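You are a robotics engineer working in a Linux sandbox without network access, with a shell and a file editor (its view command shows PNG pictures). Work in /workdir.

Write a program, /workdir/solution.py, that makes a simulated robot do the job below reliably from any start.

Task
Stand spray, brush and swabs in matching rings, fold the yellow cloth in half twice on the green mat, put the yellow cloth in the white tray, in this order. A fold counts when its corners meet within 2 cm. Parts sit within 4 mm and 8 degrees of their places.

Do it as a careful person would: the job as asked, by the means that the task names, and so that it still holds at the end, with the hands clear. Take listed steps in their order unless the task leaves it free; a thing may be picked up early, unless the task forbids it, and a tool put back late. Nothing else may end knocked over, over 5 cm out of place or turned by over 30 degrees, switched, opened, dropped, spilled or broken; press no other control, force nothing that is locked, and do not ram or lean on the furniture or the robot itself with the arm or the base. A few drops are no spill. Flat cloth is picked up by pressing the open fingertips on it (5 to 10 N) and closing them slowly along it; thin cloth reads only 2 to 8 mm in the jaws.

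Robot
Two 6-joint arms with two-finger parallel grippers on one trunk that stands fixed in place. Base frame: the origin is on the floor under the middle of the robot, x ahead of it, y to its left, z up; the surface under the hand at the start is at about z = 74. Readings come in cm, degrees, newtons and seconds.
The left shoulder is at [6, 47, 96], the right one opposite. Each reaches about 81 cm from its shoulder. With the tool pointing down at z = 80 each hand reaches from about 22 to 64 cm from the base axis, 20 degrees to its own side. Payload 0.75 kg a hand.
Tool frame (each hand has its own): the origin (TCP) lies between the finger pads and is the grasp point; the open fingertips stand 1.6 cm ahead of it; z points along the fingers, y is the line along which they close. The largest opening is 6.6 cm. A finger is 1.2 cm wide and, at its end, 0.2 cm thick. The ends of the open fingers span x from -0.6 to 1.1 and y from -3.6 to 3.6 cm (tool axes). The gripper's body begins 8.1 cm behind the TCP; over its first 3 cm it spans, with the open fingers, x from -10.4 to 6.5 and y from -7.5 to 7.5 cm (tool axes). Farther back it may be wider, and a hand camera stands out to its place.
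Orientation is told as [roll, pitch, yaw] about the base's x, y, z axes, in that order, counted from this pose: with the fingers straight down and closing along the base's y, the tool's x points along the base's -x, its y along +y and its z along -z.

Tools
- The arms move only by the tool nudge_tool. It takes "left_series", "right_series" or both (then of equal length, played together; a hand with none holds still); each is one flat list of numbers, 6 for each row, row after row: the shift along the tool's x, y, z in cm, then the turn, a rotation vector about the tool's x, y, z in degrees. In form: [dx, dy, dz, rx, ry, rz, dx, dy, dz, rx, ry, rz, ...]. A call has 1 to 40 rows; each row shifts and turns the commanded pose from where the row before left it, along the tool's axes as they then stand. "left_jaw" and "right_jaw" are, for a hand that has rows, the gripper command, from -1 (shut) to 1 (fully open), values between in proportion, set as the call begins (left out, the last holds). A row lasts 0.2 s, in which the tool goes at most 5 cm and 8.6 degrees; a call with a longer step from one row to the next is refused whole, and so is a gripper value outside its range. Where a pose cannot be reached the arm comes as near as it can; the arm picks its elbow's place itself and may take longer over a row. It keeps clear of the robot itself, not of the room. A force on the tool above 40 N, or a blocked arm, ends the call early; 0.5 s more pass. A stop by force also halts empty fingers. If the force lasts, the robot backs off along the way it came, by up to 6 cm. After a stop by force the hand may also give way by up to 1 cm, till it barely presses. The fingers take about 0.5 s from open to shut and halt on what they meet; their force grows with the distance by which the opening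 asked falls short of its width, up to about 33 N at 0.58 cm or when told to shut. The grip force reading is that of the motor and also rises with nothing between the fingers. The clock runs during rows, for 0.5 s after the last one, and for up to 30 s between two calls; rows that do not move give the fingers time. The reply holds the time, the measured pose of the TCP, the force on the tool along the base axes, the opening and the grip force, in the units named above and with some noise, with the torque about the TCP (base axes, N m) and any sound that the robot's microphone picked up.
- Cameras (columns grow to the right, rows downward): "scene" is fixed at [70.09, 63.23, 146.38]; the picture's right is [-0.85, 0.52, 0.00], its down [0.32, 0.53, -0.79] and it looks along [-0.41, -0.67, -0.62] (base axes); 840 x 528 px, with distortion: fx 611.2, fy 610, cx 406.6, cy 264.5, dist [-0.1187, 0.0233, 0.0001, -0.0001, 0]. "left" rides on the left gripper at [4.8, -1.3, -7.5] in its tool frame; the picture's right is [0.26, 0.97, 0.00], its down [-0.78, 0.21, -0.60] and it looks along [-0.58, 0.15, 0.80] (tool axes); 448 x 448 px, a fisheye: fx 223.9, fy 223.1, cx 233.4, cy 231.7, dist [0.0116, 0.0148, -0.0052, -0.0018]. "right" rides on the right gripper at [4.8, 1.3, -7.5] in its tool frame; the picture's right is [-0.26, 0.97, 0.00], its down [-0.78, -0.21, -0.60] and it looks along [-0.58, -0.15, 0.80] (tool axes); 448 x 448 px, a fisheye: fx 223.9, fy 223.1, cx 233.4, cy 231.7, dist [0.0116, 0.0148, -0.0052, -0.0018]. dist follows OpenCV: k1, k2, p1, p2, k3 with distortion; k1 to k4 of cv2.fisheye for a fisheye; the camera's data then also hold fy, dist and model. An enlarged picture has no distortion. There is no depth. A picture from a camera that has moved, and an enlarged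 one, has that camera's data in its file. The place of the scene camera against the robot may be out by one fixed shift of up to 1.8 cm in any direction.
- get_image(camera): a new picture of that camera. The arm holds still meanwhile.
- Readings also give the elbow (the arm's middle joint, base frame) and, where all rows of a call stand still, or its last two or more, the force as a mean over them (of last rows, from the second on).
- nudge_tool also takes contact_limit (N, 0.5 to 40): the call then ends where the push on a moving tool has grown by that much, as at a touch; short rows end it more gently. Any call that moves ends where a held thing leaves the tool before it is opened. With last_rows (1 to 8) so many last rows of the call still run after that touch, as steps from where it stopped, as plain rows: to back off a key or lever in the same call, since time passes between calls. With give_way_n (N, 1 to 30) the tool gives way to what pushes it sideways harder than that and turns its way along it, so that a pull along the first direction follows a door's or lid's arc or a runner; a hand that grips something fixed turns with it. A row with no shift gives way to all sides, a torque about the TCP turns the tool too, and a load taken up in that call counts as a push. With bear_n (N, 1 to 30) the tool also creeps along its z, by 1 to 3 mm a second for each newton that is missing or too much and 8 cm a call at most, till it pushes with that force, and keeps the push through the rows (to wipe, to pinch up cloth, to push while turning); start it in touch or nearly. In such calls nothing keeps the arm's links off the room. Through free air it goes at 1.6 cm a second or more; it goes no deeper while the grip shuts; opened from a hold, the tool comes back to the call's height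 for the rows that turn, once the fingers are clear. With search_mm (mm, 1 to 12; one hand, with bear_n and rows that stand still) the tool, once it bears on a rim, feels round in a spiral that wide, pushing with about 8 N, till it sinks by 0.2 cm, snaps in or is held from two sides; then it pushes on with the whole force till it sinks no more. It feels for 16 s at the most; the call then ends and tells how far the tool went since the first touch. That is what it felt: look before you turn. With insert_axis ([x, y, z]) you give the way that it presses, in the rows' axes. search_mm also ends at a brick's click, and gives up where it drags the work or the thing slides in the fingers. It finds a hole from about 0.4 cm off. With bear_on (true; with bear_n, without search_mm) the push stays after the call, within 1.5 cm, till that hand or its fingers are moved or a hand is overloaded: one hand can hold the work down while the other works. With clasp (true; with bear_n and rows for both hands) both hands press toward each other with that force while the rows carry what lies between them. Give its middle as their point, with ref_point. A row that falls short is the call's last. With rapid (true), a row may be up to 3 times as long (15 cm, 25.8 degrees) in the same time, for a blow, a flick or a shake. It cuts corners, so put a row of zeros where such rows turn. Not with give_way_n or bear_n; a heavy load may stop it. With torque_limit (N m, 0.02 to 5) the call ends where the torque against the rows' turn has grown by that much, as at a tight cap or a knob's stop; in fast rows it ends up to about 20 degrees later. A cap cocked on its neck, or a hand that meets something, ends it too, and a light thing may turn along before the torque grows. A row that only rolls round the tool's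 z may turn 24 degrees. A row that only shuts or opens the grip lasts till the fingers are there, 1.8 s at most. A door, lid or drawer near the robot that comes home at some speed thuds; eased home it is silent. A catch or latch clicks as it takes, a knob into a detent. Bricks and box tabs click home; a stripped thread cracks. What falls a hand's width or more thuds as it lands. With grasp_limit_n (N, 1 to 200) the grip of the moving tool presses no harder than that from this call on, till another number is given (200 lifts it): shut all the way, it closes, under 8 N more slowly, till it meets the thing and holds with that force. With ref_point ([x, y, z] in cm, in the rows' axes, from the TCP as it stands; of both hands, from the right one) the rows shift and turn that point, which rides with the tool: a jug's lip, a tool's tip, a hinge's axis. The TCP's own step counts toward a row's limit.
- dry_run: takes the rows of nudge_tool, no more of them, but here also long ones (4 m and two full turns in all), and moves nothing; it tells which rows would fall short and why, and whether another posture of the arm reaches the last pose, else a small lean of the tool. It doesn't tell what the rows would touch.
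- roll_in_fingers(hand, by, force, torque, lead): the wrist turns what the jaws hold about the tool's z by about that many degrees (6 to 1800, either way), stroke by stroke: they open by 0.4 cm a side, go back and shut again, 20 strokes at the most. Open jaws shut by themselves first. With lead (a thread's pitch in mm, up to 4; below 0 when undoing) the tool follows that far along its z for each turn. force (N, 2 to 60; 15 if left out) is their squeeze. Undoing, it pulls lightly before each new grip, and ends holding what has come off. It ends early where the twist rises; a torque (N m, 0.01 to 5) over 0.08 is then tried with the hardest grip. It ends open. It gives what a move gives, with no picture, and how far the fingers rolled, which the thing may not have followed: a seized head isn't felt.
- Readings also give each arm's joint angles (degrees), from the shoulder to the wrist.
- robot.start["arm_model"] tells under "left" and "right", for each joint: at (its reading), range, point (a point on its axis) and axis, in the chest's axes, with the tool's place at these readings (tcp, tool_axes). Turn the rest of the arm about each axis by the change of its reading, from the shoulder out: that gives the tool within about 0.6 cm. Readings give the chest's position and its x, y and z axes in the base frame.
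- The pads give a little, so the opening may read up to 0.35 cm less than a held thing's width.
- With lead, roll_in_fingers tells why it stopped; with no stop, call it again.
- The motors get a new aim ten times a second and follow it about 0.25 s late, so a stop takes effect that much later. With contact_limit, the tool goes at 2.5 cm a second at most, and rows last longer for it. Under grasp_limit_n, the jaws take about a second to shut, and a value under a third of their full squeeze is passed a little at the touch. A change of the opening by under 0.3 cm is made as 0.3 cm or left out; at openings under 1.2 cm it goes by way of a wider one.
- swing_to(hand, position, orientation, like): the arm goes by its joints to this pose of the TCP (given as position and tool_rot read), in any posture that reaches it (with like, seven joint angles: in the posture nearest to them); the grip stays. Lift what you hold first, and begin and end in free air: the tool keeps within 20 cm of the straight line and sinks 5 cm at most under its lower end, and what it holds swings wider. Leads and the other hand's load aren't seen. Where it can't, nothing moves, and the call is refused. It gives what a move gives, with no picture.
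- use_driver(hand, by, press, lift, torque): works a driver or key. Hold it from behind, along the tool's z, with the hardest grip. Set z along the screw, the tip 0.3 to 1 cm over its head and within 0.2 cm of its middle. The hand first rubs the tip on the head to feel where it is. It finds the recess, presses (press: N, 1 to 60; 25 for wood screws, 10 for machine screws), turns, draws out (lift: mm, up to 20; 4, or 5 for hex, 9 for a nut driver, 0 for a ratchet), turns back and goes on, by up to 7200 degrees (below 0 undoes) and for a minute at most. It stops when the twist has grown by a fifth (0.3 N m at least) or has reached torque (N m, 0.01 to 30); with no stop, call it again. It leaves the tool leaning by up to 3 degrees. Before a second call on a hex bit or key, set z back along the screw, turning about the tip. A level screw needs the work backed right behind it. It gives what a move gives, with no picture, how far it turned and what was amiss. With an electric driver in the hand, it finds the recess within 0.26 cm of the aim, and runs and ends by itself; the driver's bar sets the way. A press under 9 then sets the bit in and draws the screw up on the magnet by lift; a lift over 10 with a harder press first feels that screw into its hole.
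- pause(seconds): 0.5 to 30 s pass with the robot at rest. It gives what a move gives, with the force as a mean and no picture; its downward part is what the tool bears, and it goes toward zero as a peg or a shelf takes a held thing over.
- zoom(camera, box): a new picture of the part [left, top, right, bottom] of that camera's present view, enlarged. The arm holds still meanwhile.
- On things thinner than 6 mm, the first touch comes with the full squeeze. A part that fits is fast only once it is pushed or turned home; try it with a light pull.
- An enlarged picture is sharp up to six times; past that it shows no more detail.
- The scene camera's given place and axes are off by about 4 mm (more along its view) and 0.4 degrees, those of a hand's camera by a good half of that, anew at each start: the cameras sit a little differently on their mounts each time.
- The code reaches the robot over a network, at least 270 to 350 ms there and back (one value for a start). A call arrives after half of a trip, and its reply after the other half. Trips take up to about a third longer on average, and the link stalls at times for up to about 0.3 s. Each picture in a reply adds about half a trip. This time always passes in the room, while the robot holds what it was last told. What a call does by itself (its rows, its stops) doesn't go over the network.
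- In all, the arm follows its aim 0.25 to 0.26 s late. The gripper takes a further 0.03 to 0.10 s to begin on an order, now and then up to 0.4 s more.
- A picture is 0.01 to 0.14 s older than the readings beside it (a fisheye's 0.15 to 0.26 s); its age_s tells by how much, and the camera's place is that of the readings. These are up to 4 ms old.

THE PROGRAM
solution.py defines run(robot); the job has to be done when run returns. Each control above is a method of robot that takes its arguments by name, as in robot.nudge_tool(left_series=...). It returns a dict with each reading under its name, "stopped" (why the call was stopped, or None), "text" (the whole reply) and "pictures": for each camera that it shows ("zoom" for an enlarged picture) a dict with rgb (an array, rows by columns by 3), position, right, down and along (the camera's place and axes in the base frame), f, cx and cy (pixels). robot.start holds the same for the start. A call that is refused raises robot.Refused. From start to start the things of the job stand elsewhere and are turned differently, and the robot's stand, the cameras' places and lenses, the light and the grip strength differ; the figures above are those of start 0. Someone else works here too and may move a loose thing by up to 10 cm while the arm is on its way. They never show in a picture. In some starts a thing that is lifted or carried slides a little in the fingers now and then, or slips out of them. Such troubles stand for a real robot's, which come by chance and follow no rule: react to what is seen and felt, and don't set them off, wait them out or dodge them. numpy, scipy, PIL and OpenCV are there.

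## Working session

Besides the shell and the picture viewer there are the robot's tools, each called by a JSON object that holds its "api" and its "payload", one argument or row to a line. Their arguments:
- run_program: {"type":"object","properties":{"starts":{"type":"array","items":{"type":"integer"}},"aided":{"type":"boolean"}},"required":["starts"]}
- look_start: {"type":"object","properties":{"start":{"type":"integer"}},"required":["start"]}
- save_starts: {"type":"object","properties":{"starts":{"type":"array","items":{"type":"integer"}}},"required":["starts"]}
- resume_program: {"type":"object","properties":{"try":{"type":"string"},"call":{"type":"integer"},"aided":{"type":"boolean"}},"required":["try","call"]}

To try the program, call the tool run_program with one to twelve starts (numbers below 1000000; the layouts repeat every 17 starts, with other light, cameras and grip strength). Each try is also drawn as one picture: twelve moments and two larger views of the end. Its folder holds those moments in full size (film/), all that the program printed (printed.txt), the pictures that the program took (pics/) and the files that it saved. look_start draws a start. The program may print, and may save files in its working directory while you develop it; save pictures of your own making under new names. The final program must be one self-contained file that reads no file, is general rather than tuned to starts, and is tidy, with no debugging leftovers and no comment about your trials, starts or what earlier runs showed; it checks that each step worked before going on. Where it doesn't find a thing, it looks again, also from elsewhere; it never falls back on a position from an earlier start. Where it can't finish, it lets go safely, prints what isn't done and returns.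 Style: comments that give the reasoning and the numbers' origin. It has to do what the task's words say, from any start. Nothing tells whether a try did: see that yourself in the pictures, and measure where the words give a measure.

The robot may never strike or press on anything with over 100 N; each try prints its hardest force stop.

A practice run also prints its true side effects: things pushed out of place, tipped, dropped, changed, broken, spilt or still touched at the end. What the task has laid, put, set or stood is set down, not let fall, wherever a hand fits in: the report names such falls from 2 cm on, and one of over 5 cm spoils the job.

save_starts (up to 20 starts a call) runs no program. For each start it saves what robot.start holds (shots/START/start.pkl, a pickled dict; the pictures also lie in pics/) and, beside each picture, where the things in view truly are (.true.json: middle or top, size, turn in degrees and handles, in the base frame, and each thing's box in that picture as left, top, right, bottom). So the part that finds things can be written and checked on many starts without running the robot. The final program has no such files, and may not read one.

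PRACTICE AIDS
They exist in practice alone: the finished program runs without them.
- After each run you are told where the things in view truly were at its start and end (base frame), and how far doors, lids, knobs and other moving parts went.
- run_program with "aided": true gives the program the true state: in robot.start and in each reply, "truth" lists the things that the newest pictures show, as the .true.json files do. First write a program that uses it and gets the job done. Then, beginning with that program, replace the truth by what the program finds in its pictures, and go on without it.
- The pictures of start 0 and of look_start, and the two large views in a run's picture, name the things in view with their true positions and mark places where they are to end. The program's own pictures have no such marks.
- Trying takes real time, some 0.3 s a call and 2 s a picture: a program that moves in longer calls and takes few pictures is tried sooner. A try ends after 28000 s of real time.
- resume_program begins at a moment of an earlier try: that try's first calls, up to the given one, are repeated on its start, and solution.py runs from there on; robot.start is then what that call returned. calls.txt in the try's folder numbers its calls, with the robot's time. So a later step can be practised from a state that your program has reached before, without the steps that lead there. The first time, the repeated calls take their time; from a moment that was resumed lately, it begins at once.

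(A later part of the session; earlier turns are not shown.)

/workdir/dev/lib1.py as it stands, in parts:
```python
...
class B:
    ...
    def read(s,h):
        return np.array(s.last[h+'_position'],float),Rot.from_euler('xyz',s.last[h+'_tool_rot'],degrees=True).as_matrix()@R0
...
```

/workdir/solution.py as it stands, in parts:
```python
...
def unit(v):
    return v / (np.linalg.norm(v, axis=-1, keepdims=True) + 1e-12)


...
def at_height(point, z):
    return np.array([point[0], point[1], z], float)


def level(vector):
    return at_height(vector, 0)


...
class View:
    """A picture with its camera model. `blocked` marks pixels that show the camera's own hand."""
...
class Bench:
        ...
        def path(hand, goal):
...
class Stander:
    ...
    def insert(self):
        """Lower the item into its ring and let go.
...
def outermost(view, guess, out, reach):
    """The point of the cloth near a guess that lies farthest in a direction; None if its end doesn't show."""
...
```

```bash
cd /workdir; cat src/c_mat.py; cat src/z_main.py; grep -E "survey|locate" runs/092_start100188/out.txt | head -12 | cut -c1-200
```

```text
# ---------------------------------------------------------------- the mat as a landmark

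def border(view, matches, weights):
    """The border of one colour's area to a fraction of a pixel: pixels, outward normals, colours within and beyond.

    The weights on red, green and blue make a measure that is high on that colour and low on its neighbours.
    """
    area = matches(cv2.GaussianBlur(view.rgb, (0, 0), 1.0)).astype(np.uint8)
    area = cv2.morphologyEx(area, cv2.MORPH_OPEN, np.ones((3, 3), np.uint8))
    contours = [c[:, 0] for c in cv2.findContours(area, cv2.RETR_LIST, cv2.CHAIN_APPROX_NONE)[0] if len(c) > 30]
    pixels = np.concatenate(contours + [np.zeros((1, 2))])[::2]
    soft = cv2.GaussianBlur(area.astype(np.float32), (0, 0), 2)
    normals = -unit(view.sample(np.dstack([cv2.Sobel(soft, -1, 1, 0), cv2.Sobel(soft, -1, 0, 1)]), pixels))
    steps = np.linspace(-2.5, 3.5, 13)
    profile = view.sample(view.smooth, pixels[:, None] + steps[:, None] * normals[:, None])
    # The edge lies where the measure has fallen half way: the area under its normalised profile.
    chroma = profile @ weights
    high, low = chroma[:, :2].mean(1), chroma[:, -2:].mean(1)
    share = np.clip((chroma - low[:, None]) / np.maximum(high - low, 1)[:, None], 0, 1)
    offset = steps[0] + (share[:, 1:] + share[:, :-1]).sum(1) * (steps[1] - steps[0]) / 2
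    keep = (high - low > 0.55 * high) & ((pixels > 5) & (pixels < view.size - 6)).all(1)
    return ((pixels + offset[:, None] * normals)[keep], normals[keep],
            profile[keep, :2].mean(1), profile[keep, -2:].mean(1))


def mat_border(view):
    """Where the green meets the grey table. A darker neighbour is a finger or an arm in front of the mat."""
    pixels, normals, within, beyond = border(view, is_green, np.array([-1.0, 1.0, 0.0]))
    keep = (beyond.max(1) > 0.7 * within.max(1)) & (hsv(beyond)[1] < 0.25)
    return pixels[keep], normals[keep]


def on_level(view, pixels, normals, z):
    """Border pixels and their normals, laid on a level."""
    points = view.on_level(pixels, z)
    return points, unit(np.cross(UP, view.on_level(pixels + normals[:, ::-1] * [-1, 1], z) - points))


class Mat:
    def __init__(self, middle, yaw):
        self.middle, self.yaw = at_height(middle, MAT_TOP), yaw

    def outline(self):
        steps = np.arange(-MAT_SIZE / 2, MAT_SIZE / 2, 0.1)[:, None]
        normals = [heading(self.yaw + 90 * k) for k in range(4)]
        points = [self.middle + n * MAT_SIZE / 2 + steps * np.cross(UP, n) for n in normals]
        return np.concatenate(points), np.repeat(normals, len(steps), 0)

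    def holds(self, points, margin=0.0):
        local = (points - self.middle) @ turn(UP * self.yaw)
        return np.abs(local[..., :2]).max(-1) < MAT_SIZE / 2 + margin


def find_mat(view):
    """The square of the mat's size on which most of the green border lies, or None."""
    points, normals = on_level(view, *mat_border(view), MAT_TOP)
    near = length(points[:, :2]) < 110   # no farther than the arms could work
    points, normals = points[near], normals[near]
    best, most = None, 60
    for yaw in np.arange(-45, 45, 0.5):
        middle, support = np.zeros(3), []
        for axis in (heading(yaw), heading(yaw + 90)):
            facing = normals @ axis
            votes = (points @ axis - np.sign(facing) * MAT_SIZE / 2)[np.abs(facing) > 0.95]
            if len(votes) < 15:
                break
            # Opposite edges may disagree by 1 cm, as the camera's given height is off by up to 2 cm.
            apart = np.abs(votes[:, None] - votes)
            agree = votes[apart[np.argmax((apart < 1.5).sum(1))] < 1.5]
            middle += axis * agree.mean()
            support.append(np.exp(-(apart / 0.3) ** 2).sum() ** 0.5)
        if len(support) == 2 and sum(support) > most:
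            best, most = Mat(middle, yaw), sum(support)
    return best


def register(view, mat, about, spread):
    """The shift and turn (about a point) that lay the mat's border in a view on its known outline.

    spread: how far the camera may be off, in cm and degrees. Also returns the number of points that fit.
    """
    pixels, normals = mat_border(view)
    rays, outward = view.rays(pixels), view.rays(pixels + normals)
    rays, outward = rays[rays[:, 2] < -0.15], outward[rays[:, 2] < -0.15]
    if len(rays) < 30:
        return np.zeros(3), np.eye(3), 0
    points, lines = mat.outline()
    tree, prior, error = cKDTree(points), np.diag(np.repeat(spread, 3) ** -2.0), np.zeros(6)
    # Each round trusts only points within so many pixels of their line: wide first, then narrow.
    for scale in (25, 15, 10, 6, 4, 2.5, 1.5, 1, 1, 1):
        rotation = turn(error[3:])
        arm = rotation @ (view.eye - about)
        eye, ray, beside = about + arm + error[:3], rays @ rotation.T, outward @ rotation.T
        slant = np.maximum(-ray[:, 2], 0.03)
        apart, nearest = tree.query(eye + ray * ((eye[2] - MAT_TOP) / slant)[:, None])
        sight, normal = points[nearest] - eye, lines[nearest]
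        # The miss is the ray's angle to the plane through the eye and the outline's tangent.
        plane = unit(np.cross(np.cross(UP, normal), sight))
        plane *= np.sign((plane * normal).sum(1))[:, None]
        distance = length(sight)[:, None]
        miss = (plane * ray).sum(1) * view.f[0]
        slopes = view.f[0] * np.c_[plane / distance, np.radians(np.cross(ray, plane) + np.cross(arm, plane) / distance)]
        same_side = (unit(beside - ray) * plane).sum(1) > 0.7
        close = apart < 3 * scale * distance[:, 0] / view.f[0] / slant + 0.1
        weights = same_side * close / (1 + (miss / scale) ** 2) ** 2
        weighted = slopes.T * weights / (2 * scale) ** 2
        error -= np.linalg.solve(weighted @ slopes + prior, weighted @ miss + prior @ error)
    return error[:3], turn(error[3:]), int((weights > 0.25).sum())


V = dict(bias=np.zeros(2))  # dbg
# ---------------------------------------------------------------- the job

def run(robot):
    robot = LOG.wrap(robot)  # dbg
    bench = Bench(robot)
    standers, folder = [Stander(bench, item) for item in ITEMS], Folder(bench)
    steps = [(f"stand the {stander.item.name} in the {stander.item.colour} ring", stander.run) for stander in standers]
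    steps += [("fold the cloth in half", folder.first_fold), ("fold it in half again", folder.second_fold),
              ("put it in the tray", folder.put_in_tray)]
    try:
        bench.survey()
        bench.park(bench.left)
        while steps:
            steps[0][1]()
            steps.pop(0)
        # The work on the cloth passes close to the rings.
        knocked = [stander.item.name for stander in standers if not stander.is_home()]
        print(f"Not done: no longer in its ring: {', '.join(knocked)}." if knocked else "The job is done.")
    except (Trouble, robot.Refused) as trouble:
        print(f"Stopped: {trouble}. Not done: {'; '.join(name for name, _ in steps)}.")
        P('Trouble', trouble)  # dbg
    except Exception:  # dbg
        import traceback; P('Error', traceback.format_exc()[-900:].replace('\n', ' '))  # dbg
    # Whatever is still in the fingers is set down, and the hands are taken clear.
    for clear_up in [stander.put_back for stander in standers] + [folder.put_down, bench.park]:
        try:
            clear_up()
        except (Trouble, robot.Refused) as trouble:
            print(f"While clearing up: {trouble}.")
    LOG.save()  # dbg
#4 t=5 survey [296, 310] [ 0.97 -0.3   0.01 -3.25  0.45 -2.41  0.07  0.28  0.08] [-0.21 -0.12 -0.11  0.14  0.29 -2.1   0.14 -0.    0.06]
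#8 t=13 locate right [-0.01  0.03  0.02] [ 0.13 -0.13  0.42]  83
#34 t=57 locate right [ 0.05 -0.13 -0.01] [-0.51 -0.57 -0.49]  109
#36 t=64 locate right [-0.01  0.15  0.05] [ 0.41 -0.04  0.37]  150
#38 t=71 locate right [-0.01  0.09  0.05] [ 0.79 -0.    0.08]  76
#62 t=109 locate right [ 0.01 -0.16 -0.18] [-1.21 -0.21  0.05]  52
#64 t=114 locate right [-0.    0.06  0.04] [ 0.29  0.13 -0.19]  81
#66 t=119 locate right [-0.   -0.01 -0.01] [-0.07 -0.01  0.06]  66
#90 t=158 locate right [ 0.   -0.15 -0.22] [-1.68 -0.31  0.2 ]  26
#92 t=162 locate right [ 0.   -0.06 -0.05] [-0.4  -0.48  0.55]  66
#94 t=167 locate left [ 0.01  0.05 -0.03] [ 0.03  0.14 -0.04]  282
#95 t=167 locate right [-0.07 -0.12  0.24] [-0.24 -0.65 -0.69]  204
```

```bash
cd /workdir; cat > /tmp/t.py <<'E'
import sys,pickle,numpy as np,cv2,glob
sys.path.insert(0,'/workdir')
import solution as S
from solution import *
def load(f):
    d=pickle.load(open(f,'rb')); vs=[]
    for w in d['views']:
        v=S.View.__new__(S.View); v.__dict__.update(w); v.smooth=cv2.GaussianBlur(v.rgb.astype(np.float32),(0,0),0.7); vs.append(v)
    return d,vs
for r in sorted(glob.glob('runs/092_*')+glob.glob('runs/089_*')):
    fs=sorted(glob.glob(r+'/keep_*_see.pkl'))
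    if not fs: continue
    d,vs=load(fs[0]); T=np.array(d['truth']['own_corners']); m=T.mean(0); out=[]
    for v in vs:
        e=[outermost(v,at_height(c,74.4),unit(level(c-m)),3.0) for c in T]
        e=[(p-c)[:2] for p,c in zip(e,T) if p is not None]
        out.append((np.median(e,0).round(1),len(e)) if e else None)
    print(r[5:],*out, vs[2].eye.round(1))
E
python3 /tmp/t.py; grep -h " mat " runs/092_start100188/out.txt runs/092_start100199/out.txt; python3 - <<'E'
import pickle
for s in (100188,100199,100187):
    l=pickle.load(open(f'/workdir/runs/092_start{s}/log.pkl','rb'))
    print([p['off'][0].round(2) for p in l['pics'] if p['cam']=='scene'][1])
E
```

```text
089_start100156 (array([-0.5, -0.2]), 2) (array([-0.3, -0.1]), 1) (array([-0.2, -1.5]), 3) [  73.7 -106.5  146.7]
089_start100157 (array([ 0.2, -0.2]), 2) (array([ 0.3, -0.3]), 2) (array([ 0.2, -0.3]), 4) [ 66.2  52.7 159.4]
089_start100158 (array([-0. , -0.1]), 2) (array([ 0.1, -0. ]), 2) (array([-0. ,  0.1]), 2) [ 77.8  30.3 165. ]
089_start100159 (array([-0.1,  0.3]), 2) (array([-0.1,  0.1]), 2) (array([0. , 0.4]), 3) [ 81.4  44.5 152.5]
089_start100160 (array([ 0.1, -0.1]), 2) (array([0.2, 0. ]), 2) (array([ 0.3, -0.1]), 4) [ 56.3  98.7 161.5]
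089_start100161 (array([-0.3, -0.2]), 2) (array([-0.3, -0.2]), 2) (array([-0. , -0.2]), 4) [ 56.8  47.6 162.1]
089_start100162 (array([-0.2, -0.2]), 2) (array([-0.2, -0.2]), 2) (array([-0.2, -0.8]), 4) [ 61.1 -85.3 134.2]
089_start100163 (array([-0.1, -0.2]), 2) (array([-0.1, -0.4]), 2) (array([-0.2, -0.9]), 4) [ 28.6 -76.7 140.6]
089_start100164 (array([-0.2, -0.1]), 2) (array([-0.3, -0.5]), 2) (array([-0.3, -0.4]), 3) [ 43.2  66.2 149.6]
089_start100165 (array([-0.1,  0. ]), 2) (array([-0.2, -0. ]), 2) (array([-0.1, -0.5]), 4) [ 25.3 -97.  166.7]
089_start100166 (array([-0.9, -0. ]), 2) (array([ 0.1, -0.1]), 2) (array([0.3, 0.1]), 3) [ 72.9  45.4 156.3]
089_start100167 (array([-0.1, -0.3]), 2) (array([-0.2, -0.4]), 2) (array([-0.1, -0.2]), 4) [ 74.7 -48.5 157.4]
092_start100187 (array([-0.2, -0. ]), 2) (array([-0.2, -0. ]), 2) (array([ 0. , -0.1]), 3) [ 79.7  53.8 149.2]
092_start100188 (array([0.1, 0.2]), 2) (array([0.2, 0.2]), 2) (array([ 0.3, -1.2]), 4) [  48.5 -112.7  146.8]
092_start100189 (array([-0. , -0.1]), 2) (array([-0.1, -0.2]), 2) (array([-0.3, -0.1]), 4) [ 71.2  90.6 168. ]
092_start100190 (array([-0.2, -0.2]), 2) (array([-0.1, -0. ]), 1) (array([ 0. , -0.4]), 3) [ 69.1 -71.2 141.2]
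092_start100191 (array([ 0.2, -0.3]), 2) (array([ 0.2, -0.4]), 2) (array([ 0.3, -0.2]), 3) [ 79.6  42.5 158.5]
092_start100192 (array([-0.1, -0. ]), 2) (array([-0.1, -0. ]), 2) (array([-0.2, -0. ]), 3) [ 70.9  41.1 162.2]
092_start100193 (array([0.1, 0.2]), 2) (array([0., 0.]), 2) (array([0.2, 0.2]), 3) [ 68.   64.4 144.8]
092_start100194 (array([ 0.1, -0. ]), 2) (array([ 0.2, -0. ]), 2) (array([ 0.1, -0.1]), 4) [ 69.9  67.9 136.2]
092_start100196 (array([-0.5, -0.3]), 2) (array([-0.5, -0.1]), 2) (array([-0.6, -0.3]), 4) [ 58.9 -58.4 163.4]
092_start100198 (array([-0.1, -0. ]), 2) (array([-0.1,  0. ]), 2) (array([-0. , -0.8]), 4) [ 72.9 -82.7 136.1]
092_start100199 (array([ 0. , -0.1]), 2) (array([ 0.1, -0. ]), 2) (array([ 0. , -1.8]), 4) [  33.7 -118.   143. ]
092_start100201 (array([-0.2, -0.1]), 2) (array([-0.1, -0.4]), 2) (array([-0.1, -0.2]), 3) [ 77.9  47.4 152.4]
#4 t=5 mat [47.51  8.17 74.2 ] 0.5 [-0.26  0.12  0.3 ] [ 0.26 -0.12  0.25]
#4 t=5 mat [47.31  7.93 74.2 ] 0.0 [-0.03 -0.21 -0.07] [0.03 0.21 0.14]
[ 1.36  0.16 -1.75]
[ 0.2  -2.02 -1.01]
[-0.47 -0.58 -1.49]
```

```bash
cd /workdir; cat > dev/s21.py <<'E'
import sys,glob,re
for r in sys.argv[1:]:
    for d in sorted(glob.glob(f'runs/{r}_start*')):
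        try: L=open(d+'/out.txt').read().split('\n')
        except: continue
        ev=[l for l in L if ' lips ' in l or 'DRAG1' in l]
        if len(ev)<5 or 'DRAG1' not in ev[2]: continue
        num=lambda s:[float(x) for x in re.findall(r'-?\d+\.\d*',s.split(' ',2)[2])]
        try:
            a,b,dr,c,e=[num(x) for x in ev[:5]]
            t=[l for l in L if 'touch' in l]
            print(d[5:],'t0 %5.1f %5.1f %5.1f %5.1f ex %4.1f %4.1f'%(a[0],b[0],a[1],b[1],a[4],b[4]),'drag',dr,'t1 %5.1f %5.1f %5.1f %5.1f'%(c[0],e[0],c[1],e[1]),'ex %5.1f %5.1f'%(c[4],e[4]), 'STANDS' if min(c[4],e[4])<-1.6 else '')
        except Exception as x: pass
E
python3 dev/s21.py 084 085 086 087 088 089 090 091 092 | sort -k20 | awk '{print}' | cut -c1-150
```

```text
089_start100157 t0  -1.0  -1.0  -2.7  -2.6 ex  1.9  2.3 drag [1.1, 2.9, 1.1, 2.3] t1  -0.3  -0.1  -0.1  -0.2 ex   0.0  -1.1 
092_start100187 t0  -0.6  -0.7  -2.6  -2.6 ex  2.3  2.2 drag [0.7, 2.9, 0.7, 2.2] t1  -0.3  -0.1   0.1  -0.4 ex   0.1  -0.4 
085_start100131 t0  -0.6  -0.6  -2.7  -2.4 ex  0.5  1.4 drag [0.4, 2.8, 0.4, 2.0] t1  -0.5  -0.3   0.0  -0.3 ex   0.2  -1.1 
089_start100166 t0  -0.8  -0.8  -2.7  -2.5 ex  2.3  1.8 drag [1.0, 2.9, 1.0, 2.2] t1  -0.2   0.1  -0.2   0.0 ex   0.2  -5.4 STANDS
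086_start100146 t0  -0.8  -0.8  -2.5  -2.6 ex  0.0  2.2 drag [0.7, 2.6, 0.7, 2.3] t1  -0.3   0.1  -0.2  -0.2 ex  -0.1  -0.5 
086_start100141 t0  -0.8  -0.8  -2.7  -2.7 ex  1.6  2.5 drag [0.8, 2.9, 0.8, 2.3] t1  -0.3  -0.2  -0.1  -0.4 ex  -0.1  -0.7 
085_start100105 t0  -1.0  -0.9  -2.6  -2.9 ex  0.6  2.0 drag [1.0, 2.8, 1.0, 2.4] t1  -0.2   0.0  -0.2  -0.2 ex  -0.1  -0.9 
084_start100105 t0  -1.2  -1.1  -2.4  -2.5 ex  0.5  0.4 drag [1.1, 2.8, 1.1, 2.2] t1  -0.4  -0.3   0.0  -0.2 ex  -0.1  -1.2 
086_start100143 t0   0.1   0.4  -5.5  -2.3 ex  3.0  1.9 drag [-0.1, 5.9, -0.1, 2.0] t1  -0.7  -0.2   0.0  -0.3 ex  -0.1  -1.3 
086_start100140 t0  -1.0  -0.9  -2.3  -2.8 ex -0.2  1.9 drag [0.8, 2.3, 0.8, 2.4] t1  -0.3   0.0  -0.3  -0.2 ex  -0.2  -0.1 
084_start100123 t0  -1.0  -0.9  -2.7  -2.6 ex  2.0  2.2 drag [0.8, 3.0, 0.8, 2.3] t1  -0.3  -0.2  -0.0  -0.4 ex  -0.2  -0.6 
086_start100138 t0  -0.9  -0.8  -2.7  -2.7 ex  1.8  2.0 drag [0.7, 2.8, 0.7, 2.4] t1  -0.5  -0.1  -0.1  -0.3 ex  -0.2  -0.6 
086_start100144 t0  -2.0  -2.0   0.9  -2.5 ex -0.8  1.1 drag [2.3, 0.4, 2.3, 2.1] t1   0.5   0.5   0.8  -0.3 ex  -0.2  -5.5 STANDS
086_start100137 t0  -0.8  -0.7  -2.6  -2.7 ex  0.4  2.9 drag [0.4, 2.6, 0.4, 2.5] t1  -0.5  -0.2  -0.3  -0.3 ex  -0.3  -0.1 
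084_start100111 t0  -1.4  -1.2  -2.7  -4.1 ex  1.9  1.7 drag [1.2, 2.7, 1.2, 3.7] t1  -0.3  -0.0  -0.4  -0.2 ex  -0.3  -0.5 
085_start100128 t0   0.2   0.2  -5.3  -2.8 ex  3.5  2.3 drag [-0.1, 5.5, -0.1, 2.6] t1  -0.5  -0.3   0.0  -0.4 ex  -0.3  -0.5 
085_start100130 t0  -0.8  -0.7  -2.7  -2.4 ex  1.3  2.0 drag [0.4, 2.8, 0.4, 2.0] t1  -0.7  -0.2  -0.1  -0.3 ex  -0.3  -0.5 
089_start100160 t0  -0.6  -0.6  -2.7  -2.6 ex  2.1  2.6 drag [0.5, 2.9, 0.5, 2.3] t1  -0.4  -0.1  -0.1  -0.3 ex  -0.3  -0.5 
092_start100194 t0  -0.8  -0.7  -2.9  -2.4 ex  1.9  1.1 drag [0.6, 3.1, 0.6, 2.1] t1  -0.5  -0.3  -0.2  -0.3 ex  -0.3  -0.5 
092_start100196 t0  -0.7  -0.6  -2.7  -1.9 ex  2.1  1.6 drag [0.6, 2.9, 0.6, 1.6] t1  -0.4  -0.1  -0.2  -0.3 ex  -0.3  -0.6 
084_start100121 t0  -0.9  -0.9  -2.6  -2.7 ex  1.6  2.3 drag [0.9, 2.8, 0.9, 2.3] t1  -0.3  -0.1  -0.3  -0.2 ex  -0.3  -0.7 
084_start100122 t0   0.4   0.4  -5.4  -2.5 ex  3.4  2.1 drag [-0.1, 5.7, -0.1, 2.2] t1  -0.3  -0.1   0.0  -0.2 ex  -0.3  -1.6 
084_start100126 t0  -0.9  -0.8  -2.8  -2.8 ex  1.7  2.4 drag [0.4, 3.0, 0.4, 2.5] t1  -0.5  -0.3  -0.1  -0.3 ex  -0.4  -0.1 
084_start100120 t0  -1.4  -1.4  -2.6  -4.1 ex  2.0  2.6 drag [1.5, 2.8, 1.5, 3.7] t1   0.0   0.3  -0.5  -0.2 ex  -0.4  -0.6 
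086_start100147 t0  -0.9  -0.8  -2.6  -2.6 ex  1.3  1.8 drag [0.7, 2.8, 0.7, 2.2] t1  -0.5  -0.2  -0.2  -0.3 ex  -0.4  -0.6 
086_start100148 t0  -0.7  -0.7  -2.8  -2.8 ex  1.5  2.5 drag [0.4, 2.9, 0.4, 2.4] t1  -0.4  -0.3  -0.2  -0.5 ex  -0.4  -0.6 
089_start100163 t0  -0.8  -0.7  -2.7  -2.6 ex  0.7  1.5 drag [0.8, 2.9, 0.8, 2.2] t1  -0.2  -0.0  -0.3  -0.3 ex  -0.4  -0.7 
084_start100124 t0  -1.6  -1.4  -2.5  -4.1 ex  1.9  2.4 drag [1.5, 2.8, 1.5, 3.7] t1  -0.2   0.2  -0.2   0.0 ex  -0.4  -0.8 
084_start100119 t0  -0.7  -0.6  -2.8  -2.5 ex  1.3  1.8 drag [0.4, 3.0, 0.4, 2.2] t1  -0.4  -0.2  -0.1  -0.3 ex  -0.4  -1.0 
084_start100127 t0  -0.8  -0.7  -2.7  -2.7 ex  1.0  1.7 drag [0.7, 2.8, 0.7, 2.4] t1  -0.2   0.0  -0.3  -0.3 ex  -0.4  -1.0 
092_start100189 t0  -0.9  -0.8  -2.6  -2.4 ex  1.9  2.0 drag [1.0, 2.8, 1.0, 2.1] t1  -0.3  -0.1  -0.4  -0.2 ex  -0.4  -1.0 
085_start100129 t0   0.4   0.4  -5.5  -2.5 ex  3.8  2.0 drag [-0.1, 6.0, -0.1, 2.3] t1  -0.4  -0.0   0.0  -0.3 ex  -0.4  -1.4 
092_start100191 t0  -0.7  -0.7  -3.0  -2.5 ex  1.7  2.2 drag [0.7, 3.2, 0.7, 2.1] t1  -0.3  -0.2  -0.3  -0.2 ex  -0.4  -1.4 
089_start100162 t0  -2.0  -1.9  -2.6  -5.3 ex  1.7  4.5 drag [2.0, 2.7, 2.0, 4.9] t1   0.1   0.3  -0.7  -0.4 ex  -0.4  -2.6 STANDS
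085_start100134 t0  -1.0  -0.9  -2.7  -2.1 ex  1.5  0.7 drag [0.7, 2.9, 0.7, 1.8] t1  -0.5  -0.2  -0.3  -0.2 ex  -0.5  -0.6 
085_start100136 t0  -0.7  -0.7  -2.8  -2.7 ex  1.8  2.5 drag [0.3, 2.9, 0.3, 2.4] t1  -0.7  -0.2  -0.1  -0.4 ex  -0.5  -0.6 
086_start100139 t0  -0.7  -0.6  -2.6  -2.3 ex  1.2  2.3 drag [0.6, 2.7, 0.6, 2.0] t1  -0.4  -0.1  -0.3  -0.4 ex  -0.5  -0.6 
086_start100142 t0  -1.6  -1.5  -2.7  -4.0 ex  1.9  2.5 drag [1.4, 2.9, 1.4, 3.6] t1  -0.2  -0.1  -0.5  -0.3 ex  -0.5  -0.7 
092_start100201 t0  -0.9  -0.8  -2.6  -2.6 ex  1.6  2.1 drag [1.0, 2.7, 1.0, 2.2] t1  -0.1   0.2  -0.3  -0.3 ex  -0.5  -0.7 
084_start100112 t0  -0.8  -0.7  -2.7  -2.6 ex  1.7  2.0 drag [0.7, 2.8, 0.7, 2.2] t1  -0.4  -0.2  -0.2  -0.4 ex  -0.5  -0.8 
092_start100193 t0  -0.8  -0.8  -2.8  -2.7 ex  2.2  1.8 drag [0.9, 3.0, 0.9, 2.3] t1  -0.2   0.0  -0.6  -0.2 ex  -0.5  -0.9 
089_start100158 t0  -0.9  -0.9  -2.9  -2.6 ex  1.8  2.0 drag [0.9, 3.2, 0.9, 2.2] t1  -0.1  -0.1  -0.5  -0.1 ex  -0.5  -1.0 
085_start100135 t0  -0.8  -0.7  -2.6  -2.6 ex  1.1  2.6 drag [0.7, 2.7, 0.7, 2.2] t1  -0.2  -0.1  -0.3  -0.2 ex  -0.5  -1.1 
092_start100190 t0  -0.8  -0.8  -2.6  -2.6 ex  1.2  2.5 drag [0.9, 2.9, 0.9, 2.3] t1  -0.2   0.2  -0.1  -0.2 ex  -0.5  -1.1 
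089_start100161 t0  -1.0  -0.9  -2.6  -2.7 ex  1.5  2.2 drag [1.2, 3.0, 1.2, 2.3] t1   0.0   0.2  -0.1  -0.1 ex  -0.5  -5.5 STANDS
085_start100132 t0  -0.9  -0.8  -2.5  -2.8 ex  1.3  0.4 drag [0.8, 2.5, 0.8, 2.5] t1  -0.3   0.1  -0.3  -0.1 ex  -0.6   0.0 
085_start100124 t0  -1.6  -1.5  -2.5  -4.0 ex  2.1  2.4 drag [1.5, 2.8, 1.5, 3.6] t1  -0.3   0.0  -0.6  -0.2 ex  -0.6  -0.6 
084_start100109 t0  -0.8  -0.8  -2.6  -2.6 ex  0.7  2.0 drag [0.8, 2.7, 0.8, 2.2] t1  -0.2  -0.1  -0.3  -0.4 ex  -0.6  -0.7 
085_start100112 t0  -0.8  -0.8  -2.5  -2.7 ex  1.4  2.1 drag [0.8, 2.7, 0.8, 2.3] t1  -0.2  -0.1  -0.2  -0.5 ex  -0.6  -1.0 
092_start100198 t0  -0.9  -0.9  -2.6  -2.7 ex  1.1  2.3 drag [1.2, 2.9, 1.2, 2.3] t1  -0.1   0.0  -0.5  -0.3 ex  -0.6  -1.6 
089_start100167 t0  -1.3  -1.3  -2.6  -4.1 ex  1.2  2.4 drag [1.5, 2.7, 1.5, 3.7] t1   0.3   0.3  -0.8  -0.5 ex  -0.6  -2.8 STANDS
086_start100145 t0  -0.9  -0.8  -5.4  -5.4 ex  3.3  4.9 drag [0.3, 5.3, 0.3, 4.9] t1  -1.0  -0.5   0.0  -0.5 ex  -0.7  -0.6 
089_start100164 t0  -0.8  -0.8  -2.9  -2.7 ex  1.8  1.9 drag [0.7, 3.1, 0.7, 2.3] t1  -0.5  -0.0  -0.2  -0.4 ex  -0.7  -0.8 
089_start100159 t0  -1.4  -1.2  -2.7  -4.0 ex  1.9  2.6 drag [1.6, 2.7, 1.6, 3.6] t1   0.3   0.5  -0.8  -0.5 ex  -0.7  -3.7 STANDS
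089_start100156 t0  -0.9  -0.8  -2.7  -2.7 ex  1.2  2.3 drag [1.0, 2.9, 1.0, 2.4] t1  -0.2   0.1  -0.5  -0.2 ex  -0.9  -0.5 
092_start100199 t0  -0.8  -0.8  -2.7  -1.9 ex  0.2  0.8 drag [-0.8, 2.6, -0.8, 1.7] t1  -1.4  -1.4  -0.1  -0.2 ex  -0.9  -1.0 
092_start100188 t0  -0.8  -0.8  -2.8  -2.4 ex  0.5  2.1 drag [-0.4, 2.7, -0.4, 2.1] t1  -1.3  -1.0   0.0  -0.4 ex  -1.0  -0.7 
089_start100165 t0  -2.2  -2.2   0.1  -2.7 ex -3.8  1.0 drag [0.4, -0.0, 0.4, 2.4] t1  -1.5  -1.5  -0.0  -0.5 ex  -3.5  -0.6 STANDS
085_start100133 t0  -0.6  -0.6  -2.9  -2.5 ex  1.6  2.2 drag [0.3, 3.0, 0.3, 2.2] t1  -0.5  -0.4  -0.2  -0.3 ex  -6.0  -0.6 STANDS
092_start100192 t0  -0.8  -0.8  -2.5  -2.7 ex  0.6  2.7 drag [1.1, 2.8, 1.1, 2.4] t1   0.2   0.4  -0.4  -0.4 ex  -6.5  -4.2 STANDS
```

```bash
cd /workdir; for s in 100191 100194 100198; do echo == $s; grep -E "lips|STANDS|DRAG1" runs/092_start$s/out.txt | cut -d' ' -f3- | cut -c1-100; done; grep -h "^LEAD" runs/08[4-9]_start*/solution.py runs/092_start100187/solution.py | sort | uniq -c; for r in 084 085 086; do grep -h -E "^LEAD|miss = |good = " $(ls -d runs/${r}_start* | head -1)/solution.py | grep -v "miss = (\|t.point"; done
cat > dev/s22.py <<'E'
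import sys,glob,re
rows=[]
for r in sys.argv[1:]:
    for d in sorted(glob.glob(f'runs/{r}_start*')):
        try: L=open(d+'/out.txt').read().split('\n')
        except: continue
        num=lambda s:[float(x) for x in re.findall(r'-?\d+\.\d*',s.split(' ',2)[2])]
        k=[i for i,l in enumerate(L) if 'PINCHED' in l]
        if not k: continue
        li=[l for l in L[:k[0]] if ' lips ' in l][-2:]
        top=[l for l in L if ' TOP a' in l]
        if not top: continue
        a,b=map(num,li); t=num(top[-1])
        rows.append((a[0],b[0],a[1],b[1],a[2],b[2],b[4],*t[:6],t[8],d[5:]))
for r in sorted(rows): print('%5.1f %5.1f | %5.1f %5.1f | w %4.1f %4.1f ex %4.1f | a %4.1f %4.1f %4.1f b %4.1f %4.1f %4.1f max %.1f %s'%r)
E
python3 dev/s22.py 084 085 086 089 092
```

```text
== 100191
  lips left [-0.7 -3. ] [ 0.2  2.8  1.7 -3.3]
  lips right [-0.7 -2.5] [ 0.1  2.5  2.2 -2.5]
DRAG1 l[0.7 3.2] r[0.7 2.1]
  lips left [-0.3 -0.3] [ 0.1  0.1 -0.4 -0.2]
  lips right [-0.2 -0.2] [-0.   0.1 -1.4 -1.5]
STANDS
DRAG1 r[-0.  -1.1]
  lips left [-0.8 -0.4] [ 0.7  0.2 -0.7 -0.4]
  lips right [-0.8 -1.4] [-0.   1.5  0.  -2.8]
DRAG1 l[1.3 0.3] r[1.3 1.1]
  lips left [ 0.5 -1.1] [-0.1  1.  -0.4 -1.6]
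  lips right [0.6 0.3] [ 0.7  0.2 -5.6 -6.1]
DRAG1 l[-0.2  1.1] r[-0.2  0. ]
  lips left [ 0.1 -0.3] [-0.1  0.1 -0.4 -0.4]
  lips right [0.4 0.3] [ 0.2  0.1 -5.3 -5.8]
== 100194
  lips left [-0.8 -2.9] [ 0.   2.8  1.9 -3. ]
  lips right [-0.7 -2.4] [ 0.1  2.5  1.1 -3.4]
DRAG1 l[0.6 3.1] r[0.6 2.1]
  lips left [-0.5 -0.2] [ 0.4  0.1 -0.3 -0.3]
  lips right [-0.3 -0.3] [ 0.1  0.2 -0.5 -0.7]
DRAG1 l[0.9 0.3] r[ 0.9 -0. ]
  lips left [ 0.2 -0.5] [ 0.   0.1 -0.6 -0.3]
  lips right [0.4 0. ] [ 0.1  0.3 -1.3 -1.8]
STANDS
DRAG1 r[-0.  -1.1]
  lips left [-0.4 -0.5] [ 0.   0.5 -0.7 -1.1]
  lips right [-0.2 -1.1] [ 0.   1.2 -0.1 -2.1]
DRAG1 l[0.6 0.7] r[0.6 0.8]
  lips left [ 0.1 -0.5] [-0.1  0.5 -0.6 -1. ]
  lips right [ 0.4 -0.2] [ 0.2  0.2 -0.5 -0.5]
== 100198
  lips left [-0.9 -2.6] [ 0.5  2.5  1.1 -3.1]
  lips right [-0.9 -2.7] [-0.   2.7  2.3 -2.6]
DRAG1 l[1.2 2.9] r[1.2 2.3]
  lips left [-0.1 -0.5] [ 0.   0.4 -0.6 -0.7]
  lips right [ 0.  -0.3] [-0.1  0.2 -1.6 -1.8]
STANDS
DRAG1 r[-0.  -1.1]
  lips left [-0.8 -0.5] [ 0.6  0.5 -0.9 -1.1]
  lips right [-0.7 -1.2] [-0.   1.2 -0.1 -2.1]
DRAG1 l[1.2 0.8] r[1.2 0.8]
  lips left [ 0.3 -0.6] [-0.   0.4 -0.6 -0.9]
  lips right [0.3 0. ] [ 0.1  0.2 -1.6 -2.2]
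     36 LEAD, SLACK = 0.35, 0.4
     13 LEAD, SLACK = 0.6, 0.4
            t.miss = miss @ t.out  # dbg
LEAD, SLACK = 0.35, 0.4
            miss = LEAD - (within[1] - within[0])
            good = -0.7 < min(beyond) and max(beyond) <= 0 and abs(miss) < 0.65
            t.miss = miss @ t.out  # dbg
LEAD, SLACK = 0.35, 0.4
            miss = LEAD - (within[1] - within[0])
            good = -0.7 < min(beyond) and max(beyond) <= 0 and abs(miss) < 0.65
            t.miss = miss @ t.out  # dbg
LEAD, SLACK = 0.35, 0.4
            miss = LEAD - (within[1] - within[0])
            good = -0.7 < min(beyond) and max(beyond) <= 0 and abs(miss) < 0.65
 -1.4  -1.4 |  -0.1  -0.2 | w -0.1  0.1 ex -1.0 | a -1.3  0.9 -0.5 b -0.6 -0.7  0.0 max 2.2 092_start100199
 -1.3  -1.0 |   0.0  -0.4 | w -0.0  0.1 ex -0.7 | a -1.1  1.4 -0.1 b -0.4 -0.6 -0.0 max 2.5 092_start100188
 -0.5  -0.3 |  -0.1  -0.3 | w  0.1  0.2 ex -0.1 | a -0.1 -0.2 -1.2 b -0.8 -0.3 -0.1 max 1.4 084_start100126
 -0.5  -0.3 |   0.0  -0.4 | w  0.3  0.1 ex -0.5 | a -0.2  0.9  0.2 b -0.3 -0.3  0.1 max 1.1 085_start100128
 -0.5  -0.2 |  -0.3  -0.3 | w  0.0  0.2 ex -0.1 | a -0.3  1.5  0.0 b -1.0 -1.0 -0.2 max 1.8 086_start100137
 -0.5  -0.2 |  -0.3  -0.2 | w  0.0  0.1 ex -0.6 | a -0.3  1.2 -0.1 b -0.7 -0.6  0.1 max 1.5 085_start100134
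 -0.5  -0.2 |  -0.2  -0.3 | w  0.0  0.1 ex -0.6 | a -0.2  0.8  0.2 b -0.5 -0.4  0.1 max 1.0 086_start100147
 -0.4  -0.3 |  -0.2  -0.5 | w  0.1  0.1 ex -0.6 | a -0.1 -0.1 -1.2 b -0.9 -0.5  0.1 max 1.5 086_start100148
 -0.4  -0.3 |   0.0  -0.2 | w  0.0  0.1 ex -1.2 | a -0.2 -0.8 -1.3 b -0.3 -0.6 -0.3 max 1.4 084_start100105
 -0.4  -0.2 |  -0.2  -0.4 | w -0.0  0.2 ex -0.8 | a -0.3 -0.6 -2.0 b -0.6 -0.4  0.2 max 2.0 084_start100112
 -0.4  -0.2 |  -0.1  -0.3 | w  0.1  0.1 ex -1.0 | a  0.3  0.1  0.0 b -0.6 -0.1 -0.2 max 0.7 084_start100119
 -0.4  -0.1 |  -0.3  -0.4 | w  0.0  0.1 ex -0.6 | a -0.1  1.5 -0.1 b -0.7 -0.8  0.1 max 1.8 086_start100139
 -0.4  -0.1 |  -0.2  -0.3 | w  0.0  0.1 ex -0.6 | a -0.1  0.8 -0.4 b -0.6 -0.6  0.0 max 1.4 092_start100196
 -0.4  -0.1 |  -0.1  -0.3 | w  0.0  0.2 ex -0.5 | a  0.2  1.5  0.0 b -0.3  0.1  0.6 max 1.6 089_start100160
 -0.3  -0.2 |  -0.1  -0.4 | w  0.0  0.0 ex -0.7 | a  0.2  0.6 -0.1 b -0.6  0.1  0.5 max 1.2 086_start100141
 -0.3  -0.2 |  -0.0  -0.4 | w  0.0  0.1 ex -0.6 | a  0.4  1.0  0.0 b -0.6 -0.0  0.4 max 1.1 084_start100123
 -0.3  -0.1 |  -0.4  -0.2 | w  0.1  0.1 ex -1.0 | a  0.3  1.0 -0.6 b -0.6 -0.4  0.0 max 1.7 092_start100189
 -0.3  -0.1 |  -0.3  -0.2 | w  0.0  0.1 ex -0.7 | a  0.2  0.1  0.1 b -0.5 -0.1 -0.2 max 0.5 084_start100121
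 -0.3  -0.1 |  -0.1  -0.2 | w  0.1  0.0 ex -1.1 | a -0.1  0.5 -0.6 b -0.6 -0.7 -0.5 max 1.1 089_start100157
 -0.3  -0.1 |  -0.0  -0.4 | w  0.1 -0.1 ex -3.0 | a  0.1  0.1 -0.2 b  0.1  0.1 -0.0 max 0.5 086_start100145
 -0.3  -0.1 |   0.1  -0.4 | w  0.0  0.1 ex -0.4 | a -0.1  0.0 -0.1 b -0.2 -0.3 -0.1 max 0.5 092_start100187
 -0.3   0.0 |  -0.6  -0.2 | w  0.0  0.0 ex -0.6 | a  0.3  0.0 -0.1 b -0.8  0.2  0.1 max 1.0 085_start100124
 -0.3  -0.0 |  -0.4  -0.2 | w  0.0  0.2 ex -0.5 | a -0.1  0.2  0.1 b -0.7 -0.3 -0.2 max 0.7 084_start100111
 -0.3   0.0 |  -0.3  -0.2 | w  0.0  0.1 ex -0.1 | a  0.3  0.6  0.1 b -0.6 -0.1  0.1 max 0.8 086_start100140
 -0.3   0.1 |  -0.3  -0.1 | w  0.1  0.1 ex  0.0 | a  0.3  0.6 -0.1 b -0.9 -0.2 -0.1 max 1.0 085_start100132
 -0.3   0.1 |  -0.2  -0.2 | w  0.1  0.1 ex -0.5 | a -0.1  0.0 -0.1 b -0.5 -0.4  0.1 max 0.6 086_start100146
 -0.2  -0.1 |  -0.5  -0.3 | w -0.0  0.0 ex -0.7 | a  1.3  1.1 -0.5 b -0.5 -0.4 -0.1 max 1.9 086_start100142
 -0.2  -0.1 |  -0.3  -0.4 | w  0.1  0.1 ex -0.7 | a  0.4  0.6 -0.2 b -0.9 -0.5 -0.0 max 1.1 084_start100109
 -0.2  -0.1 |  -0.3  -0.2 | w  0.0  0.0 ex -1.1 | a  0.1  0.9  0.5 b -0.5 -0.4 -0.3 max 1.0 085_start100135
 -0.2  -0.1 |  -0.2  -0.5 | w -0.0 -0.0 ex -1.0 | a  0.4 -0.3 -0.4 b -0.6 -0.4 -0.4 max 0.9 085_start100112
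 -0.2  -0.1 |   0.2  -0.3 | w -0.1 -0.0 ex -2.8 | a -0.7  0.6 -0.3 b -0.0  1.6  0.5 max 2.1 089_start100165
 -0.2   0.0 |  -0.6  -0.2 | w  0.0  0.1 ex -0.9 | a -0.0 -0.0 -0.3 b -0.9 -0.3  0.1 max 1.1 092_start100193
 -0.2   0.0 |  -0.3  -0.3 | w -0.1 -0.0 ex -1.0 | a -0.1 -0.2 -0.6 b -0.7 -0.1 -0.0 max 0.9 084_start100127
 -0.2  -0.0 |  -0.3  -0.3 | w -0.0  0.0 ex -0.7 | a -0.0  0.0 -0.3 b -0.2  0.1  0.2 max 0.5 089_start100163
 -0.2   0.0 |  -0.2  -0.2 | w  0.0 -0.0 ex -0.9 | a  0.4  0.1  0.1 b -0.8 -0.4 -0.4 max 0.9 085_start100105
 -0.2   0.0 |  -0.2   0.0 | w -0.0 -0.1 ex -1.9 | a  0.1 -0.1 -0.0 b -0.2  0.5  0.1 max 0.8 085_start100131
 -0.2  -0.0 |   0.8  -0.6 | w  0.1 -0.1 ex -5.6 | a  0.1  0.1 -0.2 b  0.7  0.4  0.2 max 0.7 086_start100144
 -0.2   0.1 |  -0.5  -0.2 | w -0.1  0.0 ex -0.5 | a  0.3  0.2  0.2 b -0.7 -0.5 -0.3 max 0.8 089_start100156
 -0.2   0.2 |  -0.1  -0.2 | w  0.0  0.1 ex -1.1 | a  0.3  0.2 -0.1 b -0.4 -0.3 -0.1 max 0.6 092_start100190
 -0.1  -0.1 |  -0.5  -0.1 | w  0.0  0.0 ex -1.0 | a  0.1 -0.0 -0.6 b -0.9 -0.7 -0.4 max 0.9 089_start100158
 -0.1   0.2 |  -0.4  -0.1 | w -0.1  0.1 ex -1.0 | a  0.5 -0.0 -0.7 b -0.3 -0.2  0.0 max 1.4 085_start100133
 -0.1   0.2 |  -0.3  -0.3 | w -0.0  0.1 ex -0.7 | a -0.1  0.1 -0.2 b -0.5 -0.2  0.1 max 0.6 092_start100201
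 -0.1   0.3 |  -0.4  -0.1 | w -0.0  0.2 ex -1.0 | a  0.3 -0.0 -0.5 b -0.8 -0.4 -0.3 max 1.0 085_start100136
 -0.0   0.2 |  -0.3   0.0 | w -0.1  0.1 ex -0.8 | a -0.0 -0.1 -0.2 b -0.7  0.3  0.3 max 1.1 085_start100130
 -0.0   0.3 |  -0.6  -0.1 | w -0.1  0.2 ex -0.9 | a  0.4  0.1 -0.1 b -0.7 -0.3 -0.2 max 0.8 084_start100122
  0.0   0.3 |  -0.5  -0.2 | w -0.0  0.1 ex -0.6 | a  0.2 -0.2 -0.8 b -0.9 -0.2 -0.0 max 1.4 084_start100120
  0.1   0.3 |  -0.5  -0.1 | w -0.1  0.2 ex -0.3 | a  0.1 -0.2 -0.4 b -0.8 -0.5 -0.2 max 0.9 086_start100138
  0.1   0.4 |  -0.5  -0.2 | w -0.1  0.2 ex -0.5 | a  0.2  0.3  0.1 b -0.8 -0.4 -0.1 max 0.8 092_start100194
  0.1   0.4 |  -0.4   0.2 | w -0.0  0.1 ex -6.0 | a  0.4 -0.2 -0.5 b -0.8 -0.4 -0.5 max 1.0 089_start100166
  0.1   0.4 |  -0.3   0.3 | w -0.1  0.2 ex -5.3 | a  0.3  0.3  0.2 b -0.6  0.1  0.0 max 0.7 092_start100191
  0.2   0.3 |  -0.8  -0.0 | w -0.1  0.1 ex -1.0 | a  0.2  0.2  0.1 b -0.8 -0.2  0.1 max 0.9 086_start100143
  0.2   0.4 |  -0.4  -0.2 | w -0.1  0.1 ex -2.7 | a  0.6  0.2 -0.1 b -0.5 -0.2 -0.2 max 0.9 089_start100159
  0.3   0.3 |  -0.6   0.0 | w -0.0  0.1 ex -1.6 | a  0.3 -0.1 -0.5 b -1.0 -0.5 -0.5 max 1.1 092_start100198
  0.3   0.4 |  -0.5  -0.4 | w -0.1  0.1 ex -3.1 | a  1.3  0.3  0.3 b -1.3 -0.8 -0.7 max 1.8 084_start100124
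  0.3   0.5 |  -0.6   0.1 | w  0.0  0.2 ex -0.8 | a -0.0  1.2  0.3 b -0.6 -0.4  0.1 max 1.3 085_start100129
  0.3   0.5 |  -0.6   0.2 | w -0.2  0.5 ex -0.9 | a  0.3 -3.1 -8.1 b -0.7  3.2  5.0 max 10.1 089_start100164
  0.4   0.4 |  -0.6  -0.2 | w -0.0  0.1 ex -2.7 | a  1.5 -1.6 -0.3 b -0.6  1.5 -0.0 max 3.7 089_start100162
  0.4   0.6 |  -0.6   0.3 | w -0.1  0.2 ex -1.3 | a  0.4 -0.2 -0.3 b -1.0 -0.8 -0.2 max 1.1 089_start100161
  0.4   0.6 |  -0.5  -0.4 | w -0.2  0.6 ex -3.0 | a  0.5 -0.4 -0.3 b -1.6  1.1  0.8 max 2.8 089_start100167
  0.6   0.6 |  -0.1  -0.2 | w -0.0  0.5 ex -3.4 | a  1.3 -0.8  0.4 b -0.6  0.6 -0.1 max 2.4 092_start100192
```

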